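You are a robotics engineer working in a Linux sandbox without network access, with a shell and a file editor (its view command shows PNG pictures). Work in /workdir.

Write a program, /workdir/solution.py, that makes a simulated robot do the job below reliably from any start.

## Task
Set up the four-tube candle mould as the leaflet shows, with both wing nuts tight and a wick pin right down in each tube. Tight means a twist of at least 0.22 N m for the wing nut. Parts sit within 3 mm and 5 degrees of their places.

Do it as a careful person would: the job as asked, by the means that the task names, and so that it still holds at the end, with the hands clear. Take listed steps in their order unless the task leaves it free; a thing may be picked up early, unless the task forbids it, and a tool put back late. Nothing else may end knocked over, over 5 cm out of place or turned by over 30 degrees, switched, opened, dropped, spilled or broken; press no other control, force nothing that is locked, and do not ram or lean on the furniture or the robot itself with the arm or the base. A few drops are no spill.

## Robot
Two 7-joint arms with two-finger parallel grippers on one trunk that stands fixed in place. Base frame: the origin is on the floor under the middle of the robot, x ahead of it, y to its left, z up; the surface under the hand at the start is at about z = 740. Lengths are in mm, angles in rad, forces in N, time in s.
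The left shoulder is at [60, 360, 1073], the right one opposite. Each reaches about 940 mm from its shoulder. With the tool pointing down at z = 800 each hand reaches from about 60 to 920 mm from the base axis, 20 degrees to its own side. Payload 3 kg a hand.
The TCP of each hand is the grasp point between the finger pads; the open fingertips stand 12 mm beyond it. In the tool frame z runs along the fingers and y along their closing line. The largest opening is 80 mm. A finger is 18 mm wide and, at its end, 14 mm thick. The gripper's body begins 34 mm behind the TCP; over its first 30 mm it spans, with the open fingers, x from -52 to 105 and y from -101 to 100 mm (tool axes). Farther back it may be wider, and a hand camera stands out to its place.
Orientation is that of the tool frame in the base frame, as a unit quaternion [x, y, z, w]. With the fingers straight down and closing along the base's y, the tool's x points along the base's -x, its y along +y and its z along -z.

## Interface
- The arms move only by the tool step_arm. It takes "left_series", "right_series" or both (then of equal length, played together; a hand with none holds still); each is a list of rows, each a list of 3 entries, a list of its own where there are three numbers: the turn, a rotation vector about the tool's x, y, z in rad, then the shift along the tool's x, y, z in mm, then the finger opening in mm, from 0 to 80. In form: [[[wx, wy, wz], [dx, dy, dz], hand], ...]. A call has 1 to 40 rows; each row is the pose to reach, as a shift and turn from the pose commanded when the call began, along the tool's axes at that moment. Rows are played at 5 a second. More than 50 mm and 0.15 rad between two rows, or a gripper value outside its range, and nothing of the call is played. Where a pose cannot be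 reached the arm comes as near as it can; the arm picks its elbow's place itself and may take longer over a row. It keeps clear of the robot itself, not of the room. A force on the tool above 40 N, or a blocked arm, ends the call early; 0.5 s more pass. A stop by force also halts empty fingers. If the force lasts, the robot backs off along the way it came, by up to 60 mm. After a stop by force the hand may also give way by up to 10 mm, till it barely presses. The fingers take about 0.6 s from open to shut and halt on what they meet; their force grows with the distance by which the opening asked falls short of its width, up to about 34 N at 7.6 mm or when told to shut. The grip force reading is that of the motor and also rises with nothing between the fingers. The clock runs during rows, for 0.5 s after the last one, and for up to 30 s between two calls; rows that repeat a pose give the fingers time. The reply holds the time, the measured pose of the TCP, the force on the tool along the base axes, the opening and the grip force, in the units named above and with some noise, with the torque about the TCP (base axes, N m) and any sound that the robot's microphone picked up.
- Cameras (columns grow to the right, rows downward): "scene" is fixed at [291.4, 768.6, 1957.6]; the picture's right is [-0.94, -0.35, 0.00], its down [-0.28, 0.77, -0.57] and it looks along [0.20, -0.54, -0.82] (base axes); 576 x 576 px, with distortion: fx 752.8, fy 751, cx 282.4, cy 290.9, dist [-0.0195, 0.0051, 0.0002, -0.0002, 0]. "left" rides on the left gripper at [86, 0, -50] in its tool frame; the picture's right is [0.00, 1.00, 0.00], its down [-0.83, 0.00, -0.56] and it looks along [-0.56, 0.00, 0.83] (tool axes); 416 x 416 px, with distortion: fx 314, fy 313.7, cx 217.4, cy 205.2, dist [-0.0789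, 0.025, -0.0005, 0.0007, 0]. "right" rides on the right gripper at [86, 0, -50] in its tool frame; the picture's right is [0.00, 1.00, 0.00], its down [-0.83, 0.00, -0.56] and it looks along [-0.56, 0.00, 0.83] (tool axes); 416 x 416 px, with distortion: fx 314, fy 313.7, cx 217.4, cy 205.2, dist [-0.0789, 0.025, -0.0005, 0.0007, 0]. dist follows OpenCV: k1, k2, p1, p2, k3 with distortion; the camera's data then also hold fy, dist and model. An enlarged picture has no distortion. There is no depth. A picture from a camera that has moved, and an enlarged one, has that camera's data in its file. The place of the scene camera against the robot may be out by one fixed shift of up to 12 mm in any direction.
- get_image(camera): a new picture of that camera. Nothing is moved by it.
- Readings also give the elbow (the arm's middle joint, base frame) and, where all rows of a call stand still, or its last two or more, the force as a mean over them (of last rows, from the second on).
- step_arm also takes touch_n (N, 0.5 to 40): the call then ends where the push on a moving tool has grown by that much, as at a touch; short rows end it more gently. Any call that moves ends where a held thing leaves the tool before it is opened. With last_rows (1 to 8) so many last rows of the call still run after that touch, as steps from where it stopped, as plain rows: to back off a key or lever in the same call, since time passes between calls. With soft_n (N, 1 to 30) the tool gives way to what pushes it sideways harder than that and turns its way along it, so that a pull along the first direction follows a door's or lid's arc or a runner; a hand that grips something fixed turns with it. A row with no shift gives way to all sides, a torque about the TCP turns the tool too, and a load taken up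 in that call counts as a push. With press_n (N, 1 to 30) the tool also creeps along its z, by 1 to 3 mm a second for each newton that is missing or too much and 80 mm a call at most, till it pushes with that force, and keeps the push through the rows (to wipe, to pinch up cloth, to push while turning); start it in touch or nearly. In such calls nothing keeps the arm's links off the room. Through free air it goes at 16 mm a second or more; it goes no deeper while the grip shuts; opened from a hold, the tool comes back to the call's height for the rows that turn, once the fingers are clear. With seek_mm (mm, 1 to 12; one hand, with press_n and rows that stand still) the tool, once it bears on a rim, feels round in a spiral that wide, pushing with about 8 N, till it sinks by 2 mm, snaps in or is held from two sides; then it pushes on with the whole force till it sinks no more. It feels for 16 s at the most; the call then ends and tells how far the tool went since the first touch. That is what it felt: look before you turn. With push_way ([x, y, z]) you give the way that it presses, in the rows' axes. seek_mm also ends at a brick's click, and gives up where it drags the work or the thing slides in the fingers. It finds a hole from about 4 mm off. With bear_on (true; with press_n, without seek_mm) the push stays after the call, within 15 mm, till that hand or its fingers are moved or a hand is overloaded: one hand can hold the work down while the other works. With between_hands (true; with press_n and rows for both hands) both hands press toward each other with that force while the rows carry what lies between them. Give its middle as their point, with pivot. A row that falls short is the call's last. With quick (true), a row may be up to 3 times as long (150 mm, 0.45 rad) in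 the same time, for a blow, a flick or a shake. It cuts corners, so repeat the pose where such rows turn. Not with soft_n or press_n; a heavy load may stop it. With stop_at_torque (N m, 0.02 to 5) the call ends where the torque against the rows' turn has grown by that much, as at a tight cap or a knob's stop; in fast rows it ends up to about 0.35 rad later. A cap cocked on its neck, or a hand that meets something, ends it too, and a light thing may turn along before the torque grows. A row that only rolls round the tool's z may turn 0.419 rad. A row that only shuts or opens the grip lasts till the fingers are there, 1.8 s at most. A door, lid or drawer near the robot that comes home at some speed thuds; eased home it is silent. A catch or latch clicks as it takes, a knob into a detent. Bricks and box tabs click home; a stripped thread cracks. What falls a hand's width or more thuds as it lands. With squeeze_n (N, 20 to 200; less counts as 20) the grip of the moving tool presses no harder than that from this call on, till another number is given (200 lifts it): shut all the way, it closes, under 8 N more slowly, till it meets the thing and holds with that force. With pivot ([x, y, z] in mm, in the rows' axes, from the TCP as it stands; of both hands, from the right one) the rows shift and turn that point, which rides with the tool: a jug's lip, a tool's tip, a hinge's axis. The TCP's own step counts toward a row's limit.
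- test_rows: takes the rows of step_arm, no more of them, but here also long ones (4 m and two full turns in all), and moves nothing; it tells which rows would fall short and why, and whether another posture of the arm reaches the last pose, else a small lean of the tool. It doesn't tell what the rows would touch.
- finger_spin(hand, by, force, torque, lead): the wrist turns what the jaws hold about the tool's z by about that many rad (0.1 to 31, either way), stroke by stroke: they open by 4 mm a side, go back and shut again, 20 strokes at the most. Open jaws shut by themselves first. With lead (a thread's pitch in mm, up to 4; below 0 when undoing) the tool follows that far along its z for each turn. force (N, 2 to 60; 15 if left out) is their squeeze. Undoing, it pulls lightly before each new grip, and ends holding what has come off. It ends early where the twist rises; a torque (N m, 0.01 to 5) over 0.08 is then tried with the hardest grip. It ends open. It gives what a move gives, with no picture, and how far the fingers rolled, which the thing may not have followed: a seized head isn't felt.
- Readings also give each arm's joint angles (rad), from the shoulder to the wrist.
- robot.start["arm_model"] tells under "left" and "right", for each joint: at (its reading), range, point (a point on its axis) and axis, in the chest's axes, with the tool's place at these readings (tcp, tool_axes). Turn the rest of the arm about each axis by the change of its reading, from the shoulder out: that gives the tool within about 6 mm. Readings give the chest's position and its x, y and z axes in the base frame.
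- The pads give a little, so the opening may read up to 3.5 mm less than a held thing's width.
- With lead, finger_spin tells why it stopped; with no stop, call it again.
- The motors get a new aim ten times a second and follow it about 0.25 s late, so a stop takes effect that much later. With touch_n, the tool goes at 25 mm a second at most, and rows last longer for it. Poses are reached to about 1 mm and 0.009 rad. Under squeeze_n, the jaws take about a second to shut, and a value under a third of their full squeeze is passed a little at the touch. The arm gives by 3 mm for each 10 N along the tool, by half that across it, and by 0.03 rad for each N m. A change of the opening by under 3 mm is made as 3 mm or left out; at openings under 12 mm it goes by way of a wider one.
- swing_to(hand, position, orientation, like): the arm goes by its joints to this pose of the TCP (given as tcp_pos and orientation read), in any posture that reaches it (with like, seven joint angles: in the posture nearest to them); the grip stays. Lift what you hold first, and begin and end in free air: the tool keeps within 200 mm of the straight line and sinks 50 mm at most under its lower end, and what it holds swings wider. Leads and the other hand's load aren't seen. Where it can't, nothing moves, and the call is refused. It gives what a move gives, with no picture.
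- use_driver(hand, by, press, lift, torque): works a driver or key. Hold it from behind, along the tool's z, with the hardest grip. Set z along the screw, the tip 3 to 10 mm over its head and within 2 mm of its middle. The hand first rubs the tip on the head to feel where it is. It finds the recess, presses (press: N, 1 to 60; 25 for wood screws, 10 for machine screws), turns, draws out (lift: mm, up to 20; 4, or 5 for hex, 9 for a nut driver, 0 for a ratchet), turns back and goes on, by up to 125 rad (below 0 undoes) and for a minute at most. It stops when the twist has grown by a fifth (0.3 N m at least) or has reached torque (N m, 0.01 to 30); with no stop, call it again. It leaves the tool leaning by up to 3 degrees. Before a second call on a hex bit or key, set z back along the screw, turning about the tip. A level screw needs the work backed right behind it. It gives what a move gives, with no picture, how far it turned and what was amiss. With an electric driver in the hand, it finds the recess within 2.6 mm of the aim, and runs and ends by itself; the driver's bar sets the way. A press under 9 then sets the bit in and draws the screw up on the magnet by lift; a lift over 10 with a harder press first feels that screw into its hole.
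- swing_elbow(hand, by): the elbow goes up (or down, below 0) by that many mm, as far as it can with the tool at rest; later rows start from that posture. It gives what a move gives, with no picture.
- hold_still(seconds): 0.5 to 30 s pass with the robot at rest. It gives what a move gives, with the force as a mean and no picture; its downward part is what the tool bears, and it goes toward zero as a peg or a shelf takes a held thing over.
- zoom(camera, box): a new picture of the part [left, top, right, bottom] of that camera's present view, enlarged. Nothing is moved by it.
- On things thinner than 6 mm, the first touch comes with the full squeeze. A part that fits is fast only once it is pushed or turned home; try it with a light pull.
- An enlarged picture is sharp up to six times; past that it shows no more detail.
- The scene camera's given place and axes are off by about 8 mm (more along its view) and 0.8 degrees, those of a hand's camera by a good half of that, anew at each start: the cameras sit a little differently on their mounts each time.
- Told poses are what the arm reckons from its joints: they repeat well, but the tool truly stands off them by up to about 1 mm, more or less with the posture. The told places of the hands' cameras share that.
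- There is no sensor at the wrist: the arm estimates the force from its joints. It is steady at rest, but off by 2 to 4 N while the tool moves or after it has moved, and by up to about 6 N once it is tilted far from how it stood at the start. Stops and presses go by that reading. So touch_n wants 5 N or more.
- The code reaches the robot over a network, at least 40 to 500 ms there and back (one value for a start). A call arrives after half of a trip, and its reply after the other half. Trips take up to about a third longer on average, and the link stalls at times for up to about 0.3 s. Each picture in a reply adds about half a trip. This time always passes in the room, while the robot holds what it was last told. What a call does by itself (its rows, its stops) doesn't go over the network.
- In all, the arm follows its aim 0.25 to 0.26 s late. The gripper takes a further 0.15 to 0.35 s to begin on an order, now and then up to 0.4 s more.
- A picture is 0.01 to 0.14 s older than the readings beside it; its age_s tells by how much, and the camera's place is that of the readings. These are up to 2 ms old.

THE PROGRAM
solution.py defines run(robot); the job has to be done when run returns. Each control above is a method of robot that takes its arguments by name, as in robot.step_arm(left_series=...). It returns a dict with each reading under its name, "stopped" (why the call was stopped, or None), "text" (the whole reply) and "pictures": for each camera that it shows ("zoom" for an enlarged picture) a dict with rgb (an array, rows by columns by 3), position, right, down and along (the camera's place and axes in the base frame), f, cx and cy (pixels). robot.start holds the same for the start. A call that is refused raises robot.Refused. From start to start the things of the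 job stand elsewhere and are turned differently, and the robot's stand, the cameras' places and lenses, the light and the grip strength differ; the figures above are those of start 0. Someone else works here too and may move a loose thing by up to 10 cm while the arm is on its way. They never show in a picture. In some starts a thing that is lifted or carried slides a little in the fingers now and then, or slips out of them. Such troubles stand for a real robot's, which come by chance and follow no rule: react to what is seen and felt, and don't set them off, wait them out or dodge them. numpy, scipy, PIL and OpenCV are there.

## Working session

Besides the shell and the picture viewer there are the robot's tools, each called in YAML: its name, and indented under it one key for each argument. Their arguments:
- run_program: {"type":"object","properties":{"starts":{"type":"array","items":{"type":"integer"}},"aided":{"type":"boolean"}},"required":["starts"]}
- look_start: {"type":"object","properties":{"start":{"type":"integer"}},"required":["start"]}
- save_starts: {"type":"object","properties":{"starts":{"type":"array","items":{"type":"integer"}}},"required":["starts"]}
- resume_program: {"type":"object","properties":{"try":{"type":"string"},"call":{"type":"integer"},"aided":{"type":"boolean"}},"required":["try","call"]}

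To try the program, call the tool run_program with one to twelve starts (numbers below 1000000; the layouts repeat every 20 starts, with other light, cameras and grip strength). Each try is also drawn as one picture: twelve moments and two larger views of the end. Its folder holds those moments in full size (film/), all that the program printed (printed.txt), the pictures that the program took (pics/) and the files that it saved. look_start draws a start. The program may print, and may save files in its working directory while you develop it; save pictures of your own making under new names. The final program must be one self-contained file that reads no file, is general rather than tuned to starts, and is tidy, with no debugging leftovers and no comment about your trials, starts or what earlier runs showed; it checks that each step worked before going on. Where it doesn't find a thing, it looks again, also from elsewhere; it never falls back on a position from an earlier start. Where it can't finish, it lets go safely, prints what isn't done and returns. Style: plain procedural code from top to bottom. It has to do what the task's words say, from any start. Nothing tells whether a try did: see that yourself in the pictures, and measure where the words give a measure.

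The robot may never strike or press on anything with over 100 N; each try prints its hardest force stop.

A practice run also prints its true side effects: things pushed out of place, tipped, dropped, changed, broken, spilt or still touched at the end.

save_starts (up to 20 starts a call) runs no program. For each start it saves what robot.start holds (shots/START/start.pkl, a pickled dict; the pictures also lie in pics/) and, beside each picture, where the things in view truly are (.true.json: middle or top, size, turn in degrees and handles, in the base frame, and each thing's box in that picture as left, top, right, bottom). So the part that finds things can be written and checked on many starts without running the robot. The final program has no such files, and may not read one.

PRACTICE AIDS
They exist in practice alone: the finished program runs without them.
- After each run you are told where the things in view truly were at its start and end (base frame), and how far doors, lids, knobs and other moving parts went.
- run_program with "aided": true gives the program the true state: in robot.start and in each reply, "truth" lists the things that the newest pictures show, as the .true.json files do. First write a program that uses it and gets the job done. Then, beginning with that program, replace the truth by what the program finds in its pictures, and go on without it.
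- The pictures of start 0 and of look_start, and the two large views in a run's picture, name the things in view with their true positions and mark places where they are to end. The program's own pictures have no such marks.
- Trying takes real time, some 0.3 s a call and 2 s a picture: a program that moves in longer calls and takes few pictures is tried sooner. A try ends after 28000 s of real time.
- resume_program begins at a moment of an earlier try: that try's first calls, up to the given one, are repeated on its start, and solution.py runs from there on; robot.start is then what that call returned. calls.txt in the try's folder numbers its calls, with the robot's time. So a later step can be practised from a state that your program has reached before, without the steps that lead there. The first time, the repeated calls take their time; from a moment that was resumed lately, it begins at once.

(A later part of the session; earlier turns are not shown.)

```bash
cd /workdir && cat src/50_plan.py
```

```text
# ---------------------------------------------------------------- keeping clear

CORNER, CELL, CELLS = np.array([0.0, -900.0]), 2.0, (650, 900)
# Sideways and upward gaps to look for, and what it costs to do without each.
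GAPS = ((2.5, 0.5, np.inf), (4.5, 1.0, 6.0), (6.0, 1.5, 2.5), (8.5, 2.0, 1.2), (12.0, 3.0, 0.6))
ASIDE = np.array([650.0, 0.0, 1000.0])
RUN_IN = 90.0
UPPER_ARM_UPRIGHT = np.array([0.0, 0.0, 0.0, 2.05, 0.0, 1.09, 0.0])
# About how far the hand moves for a radian of each joint.
LEVERS = np.array([300, 400, 300, 400, 150, 200, 110])
PARK = {hand: pose([330, 350 * SIDE[hand], 1330], tool_down(0)) for hand in HANDS}


def box_skin(low, high, spacing):
    grid = np.stack(np.meshgrid(*(np.linspace(a, b, int((b - a) / spacing) + 2) for a, b in zip(low, high))), -1)
    grid = grid.reshape(-1, 3)
    return grid[(np.isclose(grid, low) | np.isclose(grid, high)).any(1)]


def hand_skin(opening):
    """Points on the hand and on the arm's last link, in the tool frame, the fingertips first."""
    if opening not in HAND_SKINS:
        skins = [box_skin(low, high, 3.5 if k < 4 else 6.0) for k, (low, high) in enumerate(hand_boxes(opening))]
        skins += [box_skin((-32, -92, -158), (32, 92, -102), 8.0)]
        skins += [ring(46 if z > -160 else 58, z, 6.0)[0] for z in range(-102, -300, -7)]
        HAND_SKINS[opening] = np.concatenate(skins)
    return HAND_SKINS[opening]


def arm_skin(hand, angles):
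    """Points round the wrist and the forearm."""
    _, axes, joints = forward(hand, angles)
    ball = unit(box_skin((-1, -1, -1), (1, 1, 1), 0.3))
    middles = [(joints[5] + side * axes[5], 70) for side in (-45, 0, 45)]
    middles += [(joints[5] + share * (joints[3] - joints[5]), 110) for share in (0.25, 0.5, 0.75, 1.0)]
    return np.concatenate([middle + radius * ball for middle, radius in middles])


def cells_of(points):
    row, column = (np.clip((points[:, k] - CORNER[k]) / CELL + 0.5, 0, CELLS[k] - 1).astype(int) for k in (0, 1))
    return row * CELLS[1] + column


def relief(points, sideways, upward):
    """The heights under which nothing may come that is to keep these gaps to the points."""
    heights = np.zeros(CELLS, np.float32)
    np.maximum.at(heights.ravel(), cells_of(points), (points[:, 2] + upward).astype(np.float32))
    span = np.arange(-int(sideways / CELL), int(sideways / CELL) + 1) * CELL
    return cv2.dilate(heights, (np.hypot(span, span[:, None]) <= sideways + 0.4).astype(np.uint8))


def clear_of(heights, points):
    return (points[:, 2] > heights.take(cells_of(points))).all()


def clutter(*spared):
    """Points on all things but the spared ones."""
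    return np.concatenate([apply(thing["place"], SHAPES[thing["kind"]][part]) for part in ("skin", "edges")
                           for thing in THINGS if not any(thing is each for each in spared)])


def surroundings(*spared):
    points = clutter(*spared)
    return {"points": points[points[:, 2] > TRAY + 1],
            "reliefs": [relief(points, sideways, upward) for sideways, upward, _ in GAPS]}


def side_wall():
    return min([-530] + [tray["place"][1, 3] - 255 for tray in things("right tray")])


def in_room(points):
    """Whether points stay off the side wall, the back wall and the shelf over the table's back."""
    x, y, z = points.T
    return (y > side_wall()).all() and (x < 1000).all() and not ((x > 680) & (z > 1400)).any()


def floor_at(point):
    for tray in things("left tray", "right tray"):
        if (np.abs(apply(np.linalg.inv(tray["place"]), point)[:2]) < SHAPES[tray["kind"]]["box"][1, :2]).all():
            return TRAY
    return TABLE


def lean_of(tool):
    return np.degrees(np.arccos(np.clip(-tool[2, 2], -1, 1)))


def gap_cost(tool, slanted, opening, around):
    """What it costs that the hand passes close to things, coming from straight above or along its fingers."""
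    if slanted:
        if (opening, "reliefs") not in HAND_SKINS:
            HAND_SKINS[opening, "reliefs"] = [relief(hand_skin(opening) + ASIDE, *gaps[:2]) for gaps in GAPS]
        reliefs, points = HAND_SKINS[opening, "reliefs"], apply(np.linalg.inv(tool), around["points"]) + ASIDE
    else:
        reliefs, points = around["reliefs"], apply(tool, hand_skin(opening))
    close = points[points[:, 2] <= reliefs[-1].take(cells_of(points))]
    return sum(price for heights, (_, _, price) in zip(reliefs, GAPS) if not clear_of(heights, close))


def way_out(tool, slanted):
    return -tool[:3, 2] if slanted else UP


def pose_cost(hand, tool, slanted, opening, around, bound, headroom=RUN_IN):
    """How awkward it is to come to a tool pose; infinite if that cannot be, or costs over the bound."""
    cost = lean_of(tool) / 20 + 8 * abs(tool[2, 1]) + slanted
    cost += sum(2.0 for other, failed in FAILED_POSES if other == hand and alike(tool, failed, 20, 25))
    cost += max(200 - np.linalg.norm((tool - PARK[OTHER[hand]])[:2, 3]), 0) / 10
    if cost >= bound or abs(tool_yaw(hand, tool) - middle_yaw(hand, tool)) > 157:
        return np.inf
    points = apply(tool, hand_skin(opening))
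    floor = np.where(hand_skin(opening)[:, 2] > -9, floor_at(tool[:3, 3]) + 0.8, TRAY + 3)
    run_in = (RUN_IN if slanted else headroom) * way_out(tool, slanted)
    if (points[:, 2] < floor).any() or not in_room(points + slanted * run_in):
        return np.inf
    cost += gap_cost(tool, slanted, opening, around)
    limits = np.array(WORLD["arm_model"][hand]["range"])
    for swivel, price in ((0.0, 0.0), (0.4, 3.0)):
        angles = posture(hand, tool, None, swivel) if cost + price < bound else None
        raised = None if angles is None else posture(hand, shifted(tool, run_in), angles, swivel)
        spare = np.zeros(7) if raised is None else np.abs(np.array([angles, raised])[..., None] - limits).min((0, 2))
        if spare[6] > 0.1:
            break
    else:
        return np.inf
    arm = arm_skin(hand, angles)
    if spare[3] < 0.09 or not (clear_of(around["reliefs"][-1], arm) and in_room(arm) and arm[:, 2].min() > TRAY + 25):
        return np.inf
    price += 2 * max(1.1 - angles[3], 0) + 8 * max(0.3 - abs(angles[5]), 0) + 3 * abs(angles[2] * np.sin(angles[1]))
    return cost + price + 3 * np.maximum(0.45 - spare, 0).sum() + 0.15 * abs(angles[6])


def postures_along(stops, stride):
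    """Sets of joint angles that lead from the first stop through the others, the hand moving a stride at each."""
    return [angles for first, last in zip(stops, stops[1:])
            for angles in np.linspace(first, last, int(np.abs(last - first) @ LEVERS / stride) + 2)[1:]]


def way_is_free(hand, stops, heights, skin):
    """Whether the arm, and points in the tool frame, stay above a relief on a swing through sets of joint angles."""
    outmost = np.concatenate([arm_skin(hand, ARM[hand]["angles"]), apply(ARM[hand]["pose"], skin)])[:, 1].min()
    leeway = [0, max(side_wall() + 8 - outmost, 0), 0]
    for k, angles in enumerate(stops[:1] + postures_along(stops, 12)):
        points = np.concatenate([apply(forward(hand, angles)[0], skin)] + ([] if k % 3 else [arm_skin(hand, angles)]))
        if not (clear_of(heights, points) and in_room(points + leeway) and points[:, 2].min() > TRAY + 20):
            return False
    return True


def route(hand, target):
    """Sets of joint angles by which to swing from over the hand's place to over a pose; None if there is no way.

    The way is as low as is safe. Its detour has the upper arm upright, where a shoulder that has wound round can be
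    turned back without moving the hand.
    """
    start, held = ARM[hand]["pose"], ARM[hand]["held"]
    skin = np.concatenate([hand_skin(60)] + ([apply(np.linalg.inv(start), skin_of(held))] if held else []))
    for gap, detour in ((25, False), (25, True), (12, False), (12, True)):
        heights, ends = relief(clutter(held), gap, gap), [ARM[hand]["angles"], None]
        for level in np.arange(min(start[2, 3], target[2, 3]), 1200, 20):
            tools = [shifted(tool, max(level - tool[2, 3], 0) * UP) for tool in (start, target)]
            raised = [any_posture(hand, tool, near) for tool, near in zip(tools, ends)]
            ends = [lower if angles is None else angles for angles, lower in zip(raised, ends)]
            if ends[1] is None:
                return None
            wound = np.clip(ends[0][2], -2.7, 2.7) * np.array([-1, 0, 1, 0, 0, 0, 0])
            vias = detour * ([UPPER_ARM_UPRIGHT + wound] * int(abs(wound[2]) > 0.6) + [UPPER_ARM_UPRIGHT])
            if way_is_free(hand, [ends[0], *vias, ends[1]], heights, skin):
                return [ends[0], *vias, ends[1]]
    return None


def go(robot, hand, *targets, stride=30.0):
    """Go through tool poses in free air, and make sure of getting there."""
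    stopped = move(robot, hand, *targets, stride=stride, rest=2)
    if not stopped and not is_at(hand, targets[-1], 6):
        stopped = move(robot, hand, targets[-1], stride=stride, rest=2)
    if stopped or not is_at(hand, targets[-1], 6):
        raise Trouble("the %s hand did not get through (%s)" % (hand, stopped or "out of reach"))


def swing(robot, hand, angles):
    """Go to a posture by the joints; if the robot will not, lead the tool along the same way."""
    tool = forward(hand, angles)[0]
    try:
        reply = note(robot.swing_to(hand=hand, position=tool[:3, 3].tolist(), like=angles.tolist(),
                                    orientation=Rotation.from_matrix(tool[:3, :3]).as_quat().tolist()))
        if reply["stopped"]:
            raise Trouble("the %s arm did not get through (%s)" % (hand, reply["stopped"]))
    except robot.Refused:
        go(robot, hand, *(forward(hand, each)[0] for each in postures_along([ARM[hand]["angles"], angles], 80)))


def travel(robot, hand, target, opening=None):
    """With the other hand out of the way, take one up, over all things and down to a pose, setting its fingers."""
    if target is not PARK[hand]:
        park(robot, OTHER[hand])
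    for _ in range(5):
        stops = route(hand, target)
        if not stops or is_at(hand, forward(hand, stops[0])[0], 8):
            break
        go(robot, hand, forward(hand, stops[0])[0])
        stops = None
    if not stops:
        raise Trouble("no free way for the %s hand" % hand)
    if opening not in (None, ARM[hand]["grip"]):
        fingers(robot, hand, opening)
    for angles in postures_along(stops, 600):
        swing(robot, hand, angles)
    go(robot, hand, target)


def park(robot, hand):
    if not is_at(hand, PARK[hand], 20):
        travel(robot, hand, PARK[hand])


# ---------------------------------------------------------------- choosing grips

# Each part's holds: its width between the fingers, the height of the point to hold it by, the tool's yaw against it,
# how far the tool may stay beside and behind that point, and how far it may lean against the part's axis.
HOLDS = {"former": [(29.3, 23, 90, (0,), (9.5,), 12), (40.0, 14, 90, (0,), (6.5, 8.5), 180)],
         "tube": [(34.0, 98, 90, (0,), (0.0, 5.0), 180)],
         "trough": [(56.0, 14, 0, (0, -15, 15, -30, 30), (0.0, 4.0), 180)],
         "spacer": [(18.0, 10, 90, (0, -3, 3, -5.5, 5.5), (4.0, 6.5), 180)],
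         "nut": [(41.2, 16, 90, (0, -3.5, 3.5, -5.5, 5.5), (1.0, 5.0, 7.5), 180)],
         "pin": [(13.0, 23, 90, (0, -3.5, 3.5, -5.5, 5.5), (6.5, 8.0), 180)]}
# How much wider than a part the fingers may come down, and what each costs.
OPENINGS = ((14, 0.0), (8, 1.0), (5, 3.0))
TURNED = ("former", "tube", "spacer")
ACROSS_WINGS = np.array([[0.84, 0, -0.54], [0.84, 0, 0.54]])
PITCHES = (0, 6, -6, 12, -12, 21, -21, 32)
PITCHES_LYING = (-45, -48, -52, -58, -66, -76, -90, 66, 69, 73, 80, 90, 100)


def upright(thing):
    return thing["place"][2, 2] > 0.95


def roll_of(thing):
    """By how much a lying thing has to be turned about its own axis for its x axis to be level."""
    return np.degrees(np.arctan(-thing["place"][2, 0] / (thing["place"][2, 1] + 1e-9)))


def down_to_wing(tool):
    """A grip on a fallen nut's tips moved so that the fingers' lowest edge is at the wing that rests on the floor."""
    side = 1 if tool[2, 0] < 0 else -1
    edge = apply(tool, [2 * side, 0, 0])
    edge[2] = max(floor_at(edge) + 0.9, tool[2, 3] - 9)
    return shifted(tool, edge - apply(tool, [9 * side, 0, 12]))


def grips(thing):
    """The ways to hold a thing as it now rests: a small cost, the tool's pose, and the width between the pads."""
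    kind, place, found = thing["kind"], thing["place"], []
    pitches, spin = PITCHES, 0.0
    if place[2, 2] < -0.7:
        pitches = [wrap(180 + pitch) for pitch in PITCHES + (-32, 45)]
    elif not upright(thing):
        pitches, spin = PITCHES_LYING, roll_of(thing)
    for width, height, yaw, asides, gaps, lean in HOLDS[kind]:
        centres = [place @ pose([0, 0, height], tool_down(yaw + spin + angle, pitch))
                   for pitch in pitches if abs(pitch) <= lean
                   for angle in range(0, 360, 15 if kind in TURNED and not spin else 180)]
        if kind == "nut" and spin:
            return [(0.0, down_to_wing(centre), width) for centre in centres if abs(spin) < 23]
        found += [(0.4 * k + 0.15 * min(abs(aside), 6), centre @ pose([aside, 0, -gap]), width)
                  for centre in centres for aside in asides for k, gap in enumerate(gaps)]
    return found


def pinches(thing):
    """Other ways to hold a low thing, good enough to shift it: wherever two of its sides face each other."""
    points = apply(thing["place"], np.concatenate([SHAPES[thing["kind"]][part] for part in ("skin", "edges")]))
    middle, found = skin_of(thing).mean(0), []
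    levels = np.arange(floor_at(middle) + 1.5, points[:, 2].max() - 2.5, 2.0)
    if len(levels) >= 20:
        levels = levels[-8::3] if thing["kind"] == "trough" else []
    axes = np.r_[np.eye(3), ACROSS_WINGS] if thing["kind"] == "nut" else np.eye(3)
    yaws = [heading(axis) + 90 for axis in axes @ thing["place"][:3, :3].T if abs(axis[2]) < 0.4]
    if thing["kind"] in TURNED:
        axis = thing["place"][:3, 2]
        yaws = range(0, 180, 15) if abs(axis[2]) > 0.9 else (heading(axis), heading(axis) + 90)
    for yaw, pitch in product(yaws, (0, 12, -12, 24, -24)):
        rotation = tool_down(yaw, pitch)
        x, y, z = ((points - middle) @ rotation).T
        for aside, level in product(np.arange(x.min() - 4, x.max() + 4, 3.0), levels):
            reach = (level - middle[2] + 9 * abs(rotation[2, 0]) - aside * rotation[2, 0]) / rotation[2, 2]
            between, swept = ((np.abs(x - aside) < 9 + margin) & (z < reach + margin) for margin in (-2.0, 1.5))
            if between.sum() < 8 or np.ptp(y[swept]) > np.ptp(y[between]) + 0.6:
                continue
            low, high = y[between].min(), y[between].max()
            pads = [np.c_[x, z][between & touching] for touching in (y < low + 0.5, y > high - 0.5)]
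            skew = np.linalg.norm(pads[0][:, None] - pads[1], axis=-1).min() / (high - low + 4)
            if skew < 0.3 and 2.5 < high - low < 60:
                tool = pose(middle + rotation @ [aside, (low + high) / 2, reach - 12], rotation)
                depth = reach - max(pad[:, 1].min() for pad in pads)
                off_knob = thing["kind"] == "pin" and abs(high - low - 13) > 2
                cost = 1 + 8 * skew + np.hypot(aside, (low + high) / 2) / 25 + 12 / depth + 4 * off_knob
                found += [(cost, tool @ pose([0, 0, 0], rot_z(flip)), round(high - low)) for flip in (0, 180)]
    return sorted(found, key=lambda entry: entry[0])


def spun(place, step):
    return [place @ pose([0, 0, 0], rot_z(angle)) for angle in range(0, 360, step)]


def choose(thing, holds, goals, bound, serves):
    """The hand, the grip and the goal, of a list of (cost, place), with which a thing is best moved; None if none do.

    serves tells whether a hand with a grip, given in the thing's frame, can do what has to follow.
    """
    if not goals:
        return None
    around, best, placings = surroundings(thing), None, {}
    slants = (False,) if thing["kind"] == "pin" and upright(thing) else (False, True)
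    rooms = [RUN_IN + 80 * (thing["kind"] == "pin" and place[2, 2] > 0.8) for place in (thing["place"], goals[0][1])]
    for hand in sorted(HANDS, key=lambda hand: -SIDE[hand] * thing["place"][1, 3]):
        crossing = max(-SIDE[hand] * thing["place"][1, 3], 0) / 40
        for extra, tool, width in holds:
            grip = np.linalg.inv(thing["place"]) @ tool
            ends = np.array([goal for _, goal in goals]) @ grip
            keys = [(hand, width, end.tobytes()) for end in np.round(ends, 2) + 0.0]
            for slanted, (spare, tight) in product(slants, OPENINGS):
                least = min(price + placings.get(key, 0.0) for (price, _), key in zip(goals, keys))
                opening, cost = max(round(width) + spare, 12), crossing + extra + tight
                cost += pose_cost(hand, tool, slanted, opening, around, bound - cost - least, rooms[0])
                for (price, goal), end, key in zip(goals, ends, keys):
                    if key not in placings and cost + price + lean_of(end) / 20 < bound:
                        placings[key] = pose_cost(hand, end, False, round(width) + 8, around, bound - price, rooms[1])
                    if cost + price + placings.get(key, np.inf) < bound and not serves(hand, grip):
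                        placings.update(dict.fromkeys(keys, np.inf))
                    if cost + price + placings.get(key, np.inf) < bound:
                        bound = cost + price + placings[key]
                        best = {"cost": bound, "thing": thing, "hand": hand, "tool": tool, "width": width,
                                "opening": opening, "slanted": slanted, "goal": goal, "end": end}
    return best


def table_area(*parts):
    """The cells that are sure to be on the table, being between things that stand on it."""
    feet = np.concatenate([skin_of(each) for each in (*parts, *things("left tray", "right tray", "frame", "leaflet"))])
    rows, columns = np.unravel_index(cells_of(feet[feet[:, 2] < TABLE + 20]), CELLS)
    return cv2.fillConvexPoly(np.zeros(CELLS, np.uint8), cv2.convexHull(np.c_[columns, rows].astype(np.int32)), 1) > 0


def free_spots(thing):
    """The points on the table or in a tray with most room round them; the more, the oftener a thing has been moved."""
    heights = relief(clutter(thing), 0, 0)
    near, tall = (CELL * cv2.distanceTransform(free.astype(np.uint8), cv2.DIST_L2, 5)
                  for free in ((heights < TRAY + 2) & table_area(), heights < TABLE + 55))
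    points = CORNER + CELL * np.stack(np.indices(CELLS), -1)
    radius, _, height = SHAPES[thing["kind"]]["box"][1]
    worth = np.minimum(near, 20 + radius + height) + 0.3 * np.minimum(tall, 130)
    worth -= np.linalg.norm(points - thing["place"][:2, 3], axis=-1) / 15
    worth[near < 10 + min(radius, 50)], spots = -np.inf, []
    while len(spots) < 3 + 2 * thing.get("moves", 0) and np.isfinite(worth.max()):
        spot = points[np.unravel_index(worth.argmax(), CELLS)]
        worth[np.linalg.norm(points - spot, axis=-1) < 70] = -np.inf
        spots.append(np.r_[spot, floor_at(np.r_[spot, TABLE])])
    return spots


def resting_goals(thing, attitudes):
    """Free places at which to put a part down in any of these (cost, rotation), at any yaw, with their costs."""
    goals, heights = [], relief(clutter(thing), 9, 0)
    attitudes = [(cost, rot_z(yaw) @ rotation) for cost, rotation in attitudes for yaw in range(0, 360, 30)]
    for rank, spot in enumerate(free_spots(thing)):
        for cost, rotation in attitudes:
            points = SHAPES[thing["kind"]]["edges"] @ rotation.T
            goal = pose(spot - [*(points.min(0) + points.max(0))[:2] / 2, points[:, 2].min()], rotation)
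            if clear_of(heights, (points + goal[:3, 3]) * [1, 1, 0] + (spot[2] + 1) * UP):
                goals.append((cost + 0.3 * rank, goal))
    return goals
```

```bash
cd /workdir && cat src/60_look.py src/70_handle.py
```

```text
# ---------------------------------------------------------------- looking round

MIDDLES = {"left": (520, 340), "right": (520, -280)}
# What there is to find, how many, and on which hand's side it is sought first.
STOCK = {"leaflet": (1, None), "frame": (1, None), "left tray": (1, "left"), "right tray": (1, "right"),
         "tube": (4, "left"), "former": (4, "left"), "block": (1, "right"), "trough": (1, "right"),
         "pin": (4, "right"), "spacer": (2, "right"), "nut": (2, "right")}


def lacking(kind):
    return STOCK[kind][0] - len(things(kind))


def forget(thing):
    WORLD["last seen"] = middle_of(thing)[:2]
    THINGS[:] = [other for other in THINGS if other is not thing]


def survey(robot):
    """Picture the table from several sides, learn how the cameras sit, and find the things."""
    views = {hand: [] for hand in HANDS}
    for x, distance, yaw, pitch in ((520, 430, 0, 32), (720, 480, 0, 5), (520, 430, -90, 20), (540, 430, -170, 25),
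                                    (520, 430, 60, 15)):
        targets = {hand: aim([x, MIDDLES[hand][1], TRAY], distance, yaw * SIDE[hand], pitch) for hand in HANDS}
        paths = {hand: path(hand, ARM[hand]["pose"], targets[hand]) for hand in HANDS}
        stopped = play(robot, {hand: poses + poses[-1:] * 2 for hand, poses in paths.items()})
        if stopped:
            raise Trouble("the hands were stopped while looking round (%s)" % stopped)
        for hand in HANDS:
            views[hand].append(picture(robot, hand))
    for hand in HANDS:
        go(robot, hand, aim([560, 40, TRAY], 470, -20 * SIDE[hand], 15))
        views[hand].append(picture(robot, hand))
        go(robot, hand, PARK[hand])
        ARM[hand]["mount"] = calibrate(views[hand], MIDDLES[hand])
        views[hand] = [mounted(view, ARM[hand]["mount"]) for view in views[hand]]
    between = [views[hand][k] for hand in HANDS for k in (1, -1)]
    search(table_map(between, (760, 0), (150, 330)), "leaflet", 1)
    charts = {None: table_map(between, (560, 30), (200, 260)), "left": table_map(views["left"], (560, 330), (300, 240)),
              "right": table_map(views["right"], (600, -290), (340, 260))}
    for kind, (_, side) in STOCK.items():
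        if lacking(kind):
            search(charts[side], kind, lacking(kind))


def stations(robot, point, distance, count):
    """Aim the nearer hand's camera at a point on the table from so many sides, giving the hand at each."""
    hand = "left" if point[1] > 0 else "right"
    for yaw, pitch in ((0, 28), (-70, 15), (-130, 24), (55, 15), (-20, 0), (20, 10), (-90, 30)):
        target = aim([point[0], point[1], TRAY], distance, yaw * SIDE[hand], pitch)
        if count and route(hand, target):
            travel(robot, hand, target, None if ARM[hand]["held"] else 80)
            count -= 1
            yield hand


def count_as_standing(part):
    place = part["place"]
    part["place"] = pose([place[0, 3], place[1, 3], floor_at(place[:3, 3])], rot_z(heading(place[:3, 0])))
    part["slack"] = (4, 4, 0, 0, 0, 0 if part["kind"] in TURNED else 12)


def study(part, views):
    """Fit a part to close pictures; if a small one fits badly, try the other ways in which it may rest there."""
    middle, guesses, best = middle_of(part), [part["place"]], (-1, part["place"])
    if part["kind"] in ("former", "spacer", "nut"):
        guesses += [pose([0, 0, 0], rot_z(yaw)) @ resting["place"]
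                    for resting in RESTS[part["kind"]] for yaw in resting["yaws"][::2]]
    for guess in guesses:
        if best[0] < 0.75:
            part["place"] = shifted(guess, (middle - middle_of(dict(part, place=guess))) * [1, 1, 0])
            if guess is not guesses[0]:
                fit(part, views, (3, 3, 2, 0, 0, 14))
            for slack in ((3, 3, 3, 5, 5, 12), (1, 1, 1, 2, 2, 5)):
                if support(part, views) > best[0] - 0.2:
                    fit(part, views, slack, part["place"])
            best = max(best, (support(part, views) * possible(part), part["place"]), key=lambda entry: entry[0])
    part["place"] = best[1]
    return best[0]


def look_closely(robot, part):
    """See exactly how a part rests, from two sides. Tell whether it is there, and forget it if it is not."""
    views = [close_up(robot, hand, skin_of(part), 20) for hand in stations(robot, middle_of(part), 330, 2)]
    if views and study(part, views) < 0.5:
        forget(part)
        return False
    part.update(slack=(2, 2, 2, 1.5, 1.5, 2), studied=True)
    if part["place"][2, 2] > 0.998 and depth_of(part) > -4:
        count_as_standing(part)
    return True


def has_gone(thing, views):
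    """Whether pictures that take in a loose thing's place show that it is not there."""
    if thing["kind"] in ("frame", "leaflet") or "seat" in thing or any(ARM[hand]["held"] is thing for hand in HANDS):
        return False
    views = [view for view in views if in_sight(view, project(view, skin_of(thing))).mean() > 0.9]
    return sum(len(outline_in(view, thing)[0]) > 25 for view in views) > 1 and support(thing, views) < 0.25


def find_missing(robot):
    """Look for the things that are not known, first where one was last seen, then further and further from there."""
    near = WORLD.get("last seen", np.array([560.0, 0.0]))
    spots = [np.array([x, y]) for x in (450, 700) for y in (-330, -90, 150, 390)]
    for spot in [near] + sorted(spots, key=lambda spot: np.linalg.norm(spot - near)):
        if any(lacking(kind) for kind in STOCK):
            chart = table_map([picture(robot, hand) for hand in stations(robot, spot, 420, 4)], spot, (230, 230))
            THINGS[:] = [thing for thing in THINGS if not has_gone(thing, chart["views"])]
            for kind in STOCK:
                for thing in search(chart, kind, lacking(kind)) if lacking(kind) and chart["views"] else []:
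                    if kind in HOLDS and not (kind == "pin" and upright(thing)):
                        look_closely(robot, thing)


def find_frame(robot):
    """Find the frame anew after it has been moved."""
    old = things("frame")[0]
    forget(old)
    find_missing(robot)
    if lacking("frame"):
        THINGS.append(old)
    frame = things("frame")[0]
    if frame["place"][:3, 0] @ old["place"][:3, 0] < 0:
        frame["place"] = frame["place"] @ pose([0, 0, 0], rot_z(180))
    carry_parts(frame)


# ---------------------------------------------------------------- taking and putting

# For each part: the height of its seat in the frame, how far above that it enters, and round which height and how
# widely the mould's edges are looked at to aim it.
SEATS = {"former": (6.0, 8.0, 14, 48), "tube": (24.0, 12.0, 28, 32), "trough": (128.0, 35.0, 134, 170),
         "spacer": (137.2, 25.6, 156, 14), "nut": (154.2, 8.6, 158, 14), "pin": (137.2, 122.0, 137, 40)}
# How far a held thing may have slid along and swung round the tool's axes, the likeliest first.
HELD_SLACKS = ((1.5, 0.4, 1.5, 0.7, 2.5, 0.7), (2, 0.4, 9, 0.7, 2.5, 0.7), (5, 0.4, 6, 1, 10, 1), (6, 1, 6, 5, 18, 6))


def mould():
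    return things("frame")[0]["place"]


def has_slipped(hand):
    return bool(ARM[hand]["held"]) and ARM[hand]["opening"] < max(ARM[hand]["width"] - 6, 0.4 * ARM[hand]["width"])


def check_hold(hand):
    if has_slipped(hand):
        raise Trouble("the %s slipped out of the fingers" % ARM[hand]["held"]["kind"])


def creep(robot, hand, *targets, stride=2.0, touch=7.0):
    """Go on slowly, as far as the last pose or till something is touched."""
    move(robot, hand, *targets, stride=stride, touch_n=touch)
    check_hold(hand)


def press(robot, hand, poses, force, **options):
    """Go through tool poses while pushing straight down."""
    play(robot, {hand: poses}, press_n=force, push_way=(-ARM[hand]["pose"][2, :3]).tolist(), **options)
    check_hold(hand)


def tips_height(tool):
    return apply(tool, [[-9, 0, 12], [9, 0, 12]])[:, 2].min()


def rise_over(thing, tool, way):
    """How far the tool has to draw back for its fingertips to be level with a thing's top."""
    return (skin_of(thing)[:, 2].max() - tips_height(tool)) / way[2]


def take(robot, plan):
    """Come over a thing, see exactly where it is, grip it and lift it."""
    hand, thing, target = plan["hand"], plan["thing"], plan["tool"]
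    kind, way = thing["kind"], way_out(target, plan["slanted"])
    rise = rise_over(thing, target, way)
    back = max(RUN_IN * plan["slanted"], rise + 20)
    travel(robot, hand, shifted(target, back * way), plan["opening"])
    if plan["slanted"]:
        go(robot, hand, shifted(target, (rise + 20) * way), stride=15.0)
    before, views = thing["place"], [close_up(robot, hand, skin_of(thing))]
    fit(thing, views, np.array(thing["slack"]) * [1, 1, 0.25, 1, 1, 1])
    if kind == "pin" and upright(thing):
        fit_spin(thing, views, 90)
    seen = thing["place"] @ np.linalg.inv(before) @ target
    target = pose(seen[:3, 3], rot_z(heading(seen[:3, 1]) - heading(target[:3, 1])) @ target[:3, :3])
    target[2, 3] = max(target[2, 3] - 0.7, plan["tool"][2, 3])
    there, moved = support(thing, views) > 0.5, not alike(target, plan["tool"], 2, 10)
    if not there or moved and gap_cost(target, plan["slanted"], plan["opening"], surroundings(thing)) > 9:
        go(robot, hand, shifted(plan["tool"], back * way), stride=15.0)
        if not there:
            forget(thing)
        raise Trouble("the %s is no longer where it was seen" % kind)
    creep(robot, hand, shifted(target, (rise + 4) * way), target, stride=4.0, touch=8.0)
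    if is_at(hand, target, 3):
        if tips_height(target) < floor_at(target[:3, 3]) + 2 and not upright(thing):
            creep(robot, hand, shifted(target, -4 * UP), stride=1.0, touch=6.0)
            target = ARM[hand]["pose"]
        fingers(robot, hand, 0)
    if not max(plan["width"] - 4.5, 0.6) < ARM[hand]["opening"] < plan["width"] + 2.5:
        fingers(robot, hand, plan["opening"])
        go(robot, hand, shifted(ARM[hand]["pose"], back * way), stride=15.0)
        forget(thing)
        raise Trouble("the fingers did not get hold of the %s" % kind)
    plan["origin"], thing["moves"] = thing["place"], thing.get("moves", 0) + 1
    ARM[hand].update(held=thing, hold=np.linalg.inv(target) @ thing["place"], width=ARM[hand]["opening"])
    lift = 70 if kind == "pin" and upright(thing) else back - 15
    go(robot, hand, shifted(target, 4 * UP), shifted(target, 4 * UP + lift * way), stride=10.0)


def sight_held(hand, view):
    """Correct where the held thing sits in the fingers, where it may have slid or swung, and tell whether it shows."""
    thing, tool = ARM[hand]["held"], ARM[hand]["pose"]
    check_hold(hand)
    is_pin, guess = thing["kind"] == "pin", thing["place"]
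    views = [dict(view, focus=tool[:3, 3], reach=65) if is_pin else view]
    best, place = support(thing, views), guess
    for rank, slack in enumerate(HELD_SLACKS):
        if rank == 0 or best < (0.55 if is_pin else 0.68):
            thing["place"] = guess
            fit(thing, views, slack, tool)
            if is_pin:
                fit_spin(thing, views, 30)
                fit(thing, views, HELD_SLACKS[0], tool)
            worth = support(thing, views) - 0.03 * rank
            best, place = (worth, thing["place"]) if worth > best else (best, place)
    known = best > (0.44 if is_pin else 0.52)
    thing["place"] = place if known else guess
    ARM[hand]["hold"] = np.linalg.inv(tool) @ thing["place"]
    return known


def sight_mould(view, focus, reach, doubt):
    """Correct the mould's place by its edges round a point, and tell whether they are there."""
    frame, views = things("frame")[0], [dict(view, focus=focus, reach=reach)]
    before = frame["place"]
    while len(outline_in(views[0], frame)[0]) < 28 and views[0]["reach"] < 100:
        views[0]["reach"] += 12
    frame["place"] = shifted(before, (TABLE - before[2, 3]) * UP)
    fit(frame, views, doubt * np.array([1, 1, 0.4, 0, 0, 0.33 if reach > 100 else 0.07]), pose(focus))
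    there = support(frame, views) > 0.4
    frame["place"] = frame["place"] if there else before
    carry_parts(frame)
    return there


def over(hand, place, height):
    """The tool pose that brings the held thing so high over a place."""
    return shifted(place @ np.linalg.inv(ARM[hand]["hold"]), height * UP)


def height_over(thing, seat):
    return thing["place"][2, 3] - (mould() @ seat)[2, 3]


def line_up(robot, hand, seat):
    """Bring the held part just over the height at which it enters its seat, by looking at both."""
    part = ARM[hand]["held"]
    _, entry, mouth, reach = SEATS[part["kind"]]
    inward = np.sign(mould()[:2, 1] @ ([60, 360 * SIDE[hand]] - mould()[:2, 3]))
    beside = pose([0, 50 * inward * (part["kind"] == "trough"), 0])
    travel(robot, hand, over(hand, mould() @ beside @ seat, entry + 32))
    for first in (True, False):
        focus = apply(mould(), [seat[0, 3], 0, mouth])
        view = close_up(robot, hand, np.concatenate([skin_of(part), focus + ring(min(reach, 80), 0, 5)[0]]))
        if not sight_held(hand, view):
            raise Trouble("the %s does not sit in the fingers as it should" % part["kind"])
        if (first or part["kind"] != "trough") and not sight_mould(view, focus, reach, 1.5 if first else 0.5):
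            find_frame(robot)
            raise Trouble("the mould was not where it had been seen")
        if first:
            go(robot, hand, over(hand, mould() @ seat, entry + 18), over(hand, mould() @ seat, entry + 12), stride=10.0)


def let_go(robot, hand):
    """Open the fingers and draw them up from the thing."""
    thing = ARM[hand]["held"]
    ARM[hand]["held"] = None
    fingers(robot, hand, int(ARM[hand]["width"]) + 10)
    go(robot, hand, shifted(ARM[hand]["pose"], (rise_over(thing, ARM[hand]["pose"], UP) + 25) * UP), stride=10.0)


def spun_like(goal, thing):
    """A place turned about its own axis as a thing is, which may have rolled in the fingers."""
    return goal @ pose([0, 0, 0], rot_z(heading(thing["place"][:3, 0] @ goal[:3, :3])))


def set_down(robot, hand, goal, tool):
    """Put the held part down on the table for the time being, with the tool in about the given pose."""
    part = ARM[hand]["held"]
    travel(robot, hand, shifted(tool, 35 * UP))
    known = sight_held(hand, close_up(robot, hand, skin_of(part)))
    goal = spun_like(goal, part) if goal[2, 2] > 0.8 else shifted(part["place"], (goal - part["place"])[:3, 3])
    creep(robot, hand, over(hand, goal, 10), over(hand, goal, -3))
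    if known and skin_of(part)[:, 2].min() > floor_at(goal[:3, 3]) + 12:
        go(robot, hand, over(hand, goal, 32), stride=15.0)
        raise Trouble("something is in the way of the %s" % part["kind"])
    let_go(robot, hand)
    part.update(place=goal, slack=(4, 4, 4, 8, 8, 8), studied=False)
    if goal[2, 2] > 0.8:
        count_as_standing(part)
    if not known:
        forget(part)
        raise Trouble("the %s was put down unseen" % part["kind"])


def feed_pin(robot, hand, goal):
    """Lower the held pin to a place in a tube; if its tip lands beside the former's funnel, try to either side."""
    pin, seat = ARM[hand]["held"], seat_of("pin", 0)
    level = shifted(goal, (mould() @ seat - goal)[2, 3] * UP)
    across = unit(np.cross(ARM[hand]["pose"][:3, 1], UP))
    for offset in (0, 7, -7, 12, -12):
        aside, height = shifted(level, offset * across), height_over(pin, seat)
        creep(robot, hand, over(hand, aside, height), over(hand, aside, 14), over(hand, goal, 0), stride=4.0)
        if height_over(pin, seat) < 16.5:
            return
        go(robot, hand, shifted(ARM[hand]["pose"], 10 * UP), stride=5.0)
    go(robot, hand, over(hand, level, height_over(pin, seat)), over(hand, level, SEATS["pin"][1] + 32), stride=10.0)
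    raise Trouble("the pin did not find its way into the former")


def stand_in_tube(robot, hand, goal, tool):
    """Stand a pin that is held from the side in a tube, from where it can be taken from above."""
    pin = ARM[hand]["held"]
    travel(robot, hand, shifted(tool, (SEATS["pin"][1] + 30) * UP))
    if not sight_held(hand, close_up(robot, hand, skin_of(pin))):
        raise Trouble("the pin does not sit in the fingers as it should")
    goal = spun_like(goal, pin)
    feed_pin(robot, hand, goal)
    let_go(robot, hand)
    pin["place"] = pose([goal[0, 3], goal[1, 3], mould()[2, 3] + SEATS["pin"][0]], rot_z(heading(goal[:3, 0])))
    pin["slack"] = (4, 4, 4, 1, 1, 22)


def sits_right(robot, hand, part, seat):
    """Whether a picture shows a part in its seat; if so it counts as a part of the mould from now on."""
    views, spin = [close_up(robot, hand, skin_of(part))], 0 if part["kind"] in TURNED else 3
    for guess in (mould() @ seat, part["place"]):
        part["place"], part["slack"] = guess, (1.5, 1.5, 2, 3, 3, spin)
        fit(part, views, part["slack"])
        if part["kind"] == "pin":
            fit_spin(part, views, 90)
        if support(part, views) > 0.5:
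            if alike(part["place"], mould() @ seat, 2.6, 3.5):
                part["seat"] = seat
                carry_parts(things("frame")[0])
            break
    return "seat" in part


def put_in(robot, hand, seat):
    """Lower the held part into its seat, feeling for the way in if it catches, and let go."""
    part = ARM[hand]["held"]
    kind, entry = part["kind"], SEATS[part["kind"]][1]
    line_up(robot, hand, seat)
    if kind == "pin":
        feed_pin(robot, hand, shifted(mould() @ seat, -5 * UP))
    else:
        creep(robot, hand, over(hand, mould() @ seat, entry + 3), over(hand, mould() @ seat, -5))
    for _ in range(2):
        if height_over(part, seat) > 2:
            press(robot, hand, [ARM[hand]["pose"]] * 3, 10, seek_mm=2.5)
    if height_over(part, seat) > (6 if kind == "pin" else entry - 4):
        go(robot, hand, shifted(ARM[hand]["pose"], (entry + 25 - height_over(part, seat)) * UP), stride=10.0)
        raise Trouble("the %s did not go in" % kind)
    let_go(robot, hand)
    if not sits_right(robot, hand, part, seat):
        raise Trouble("the %s does not sit right" % kind)
```

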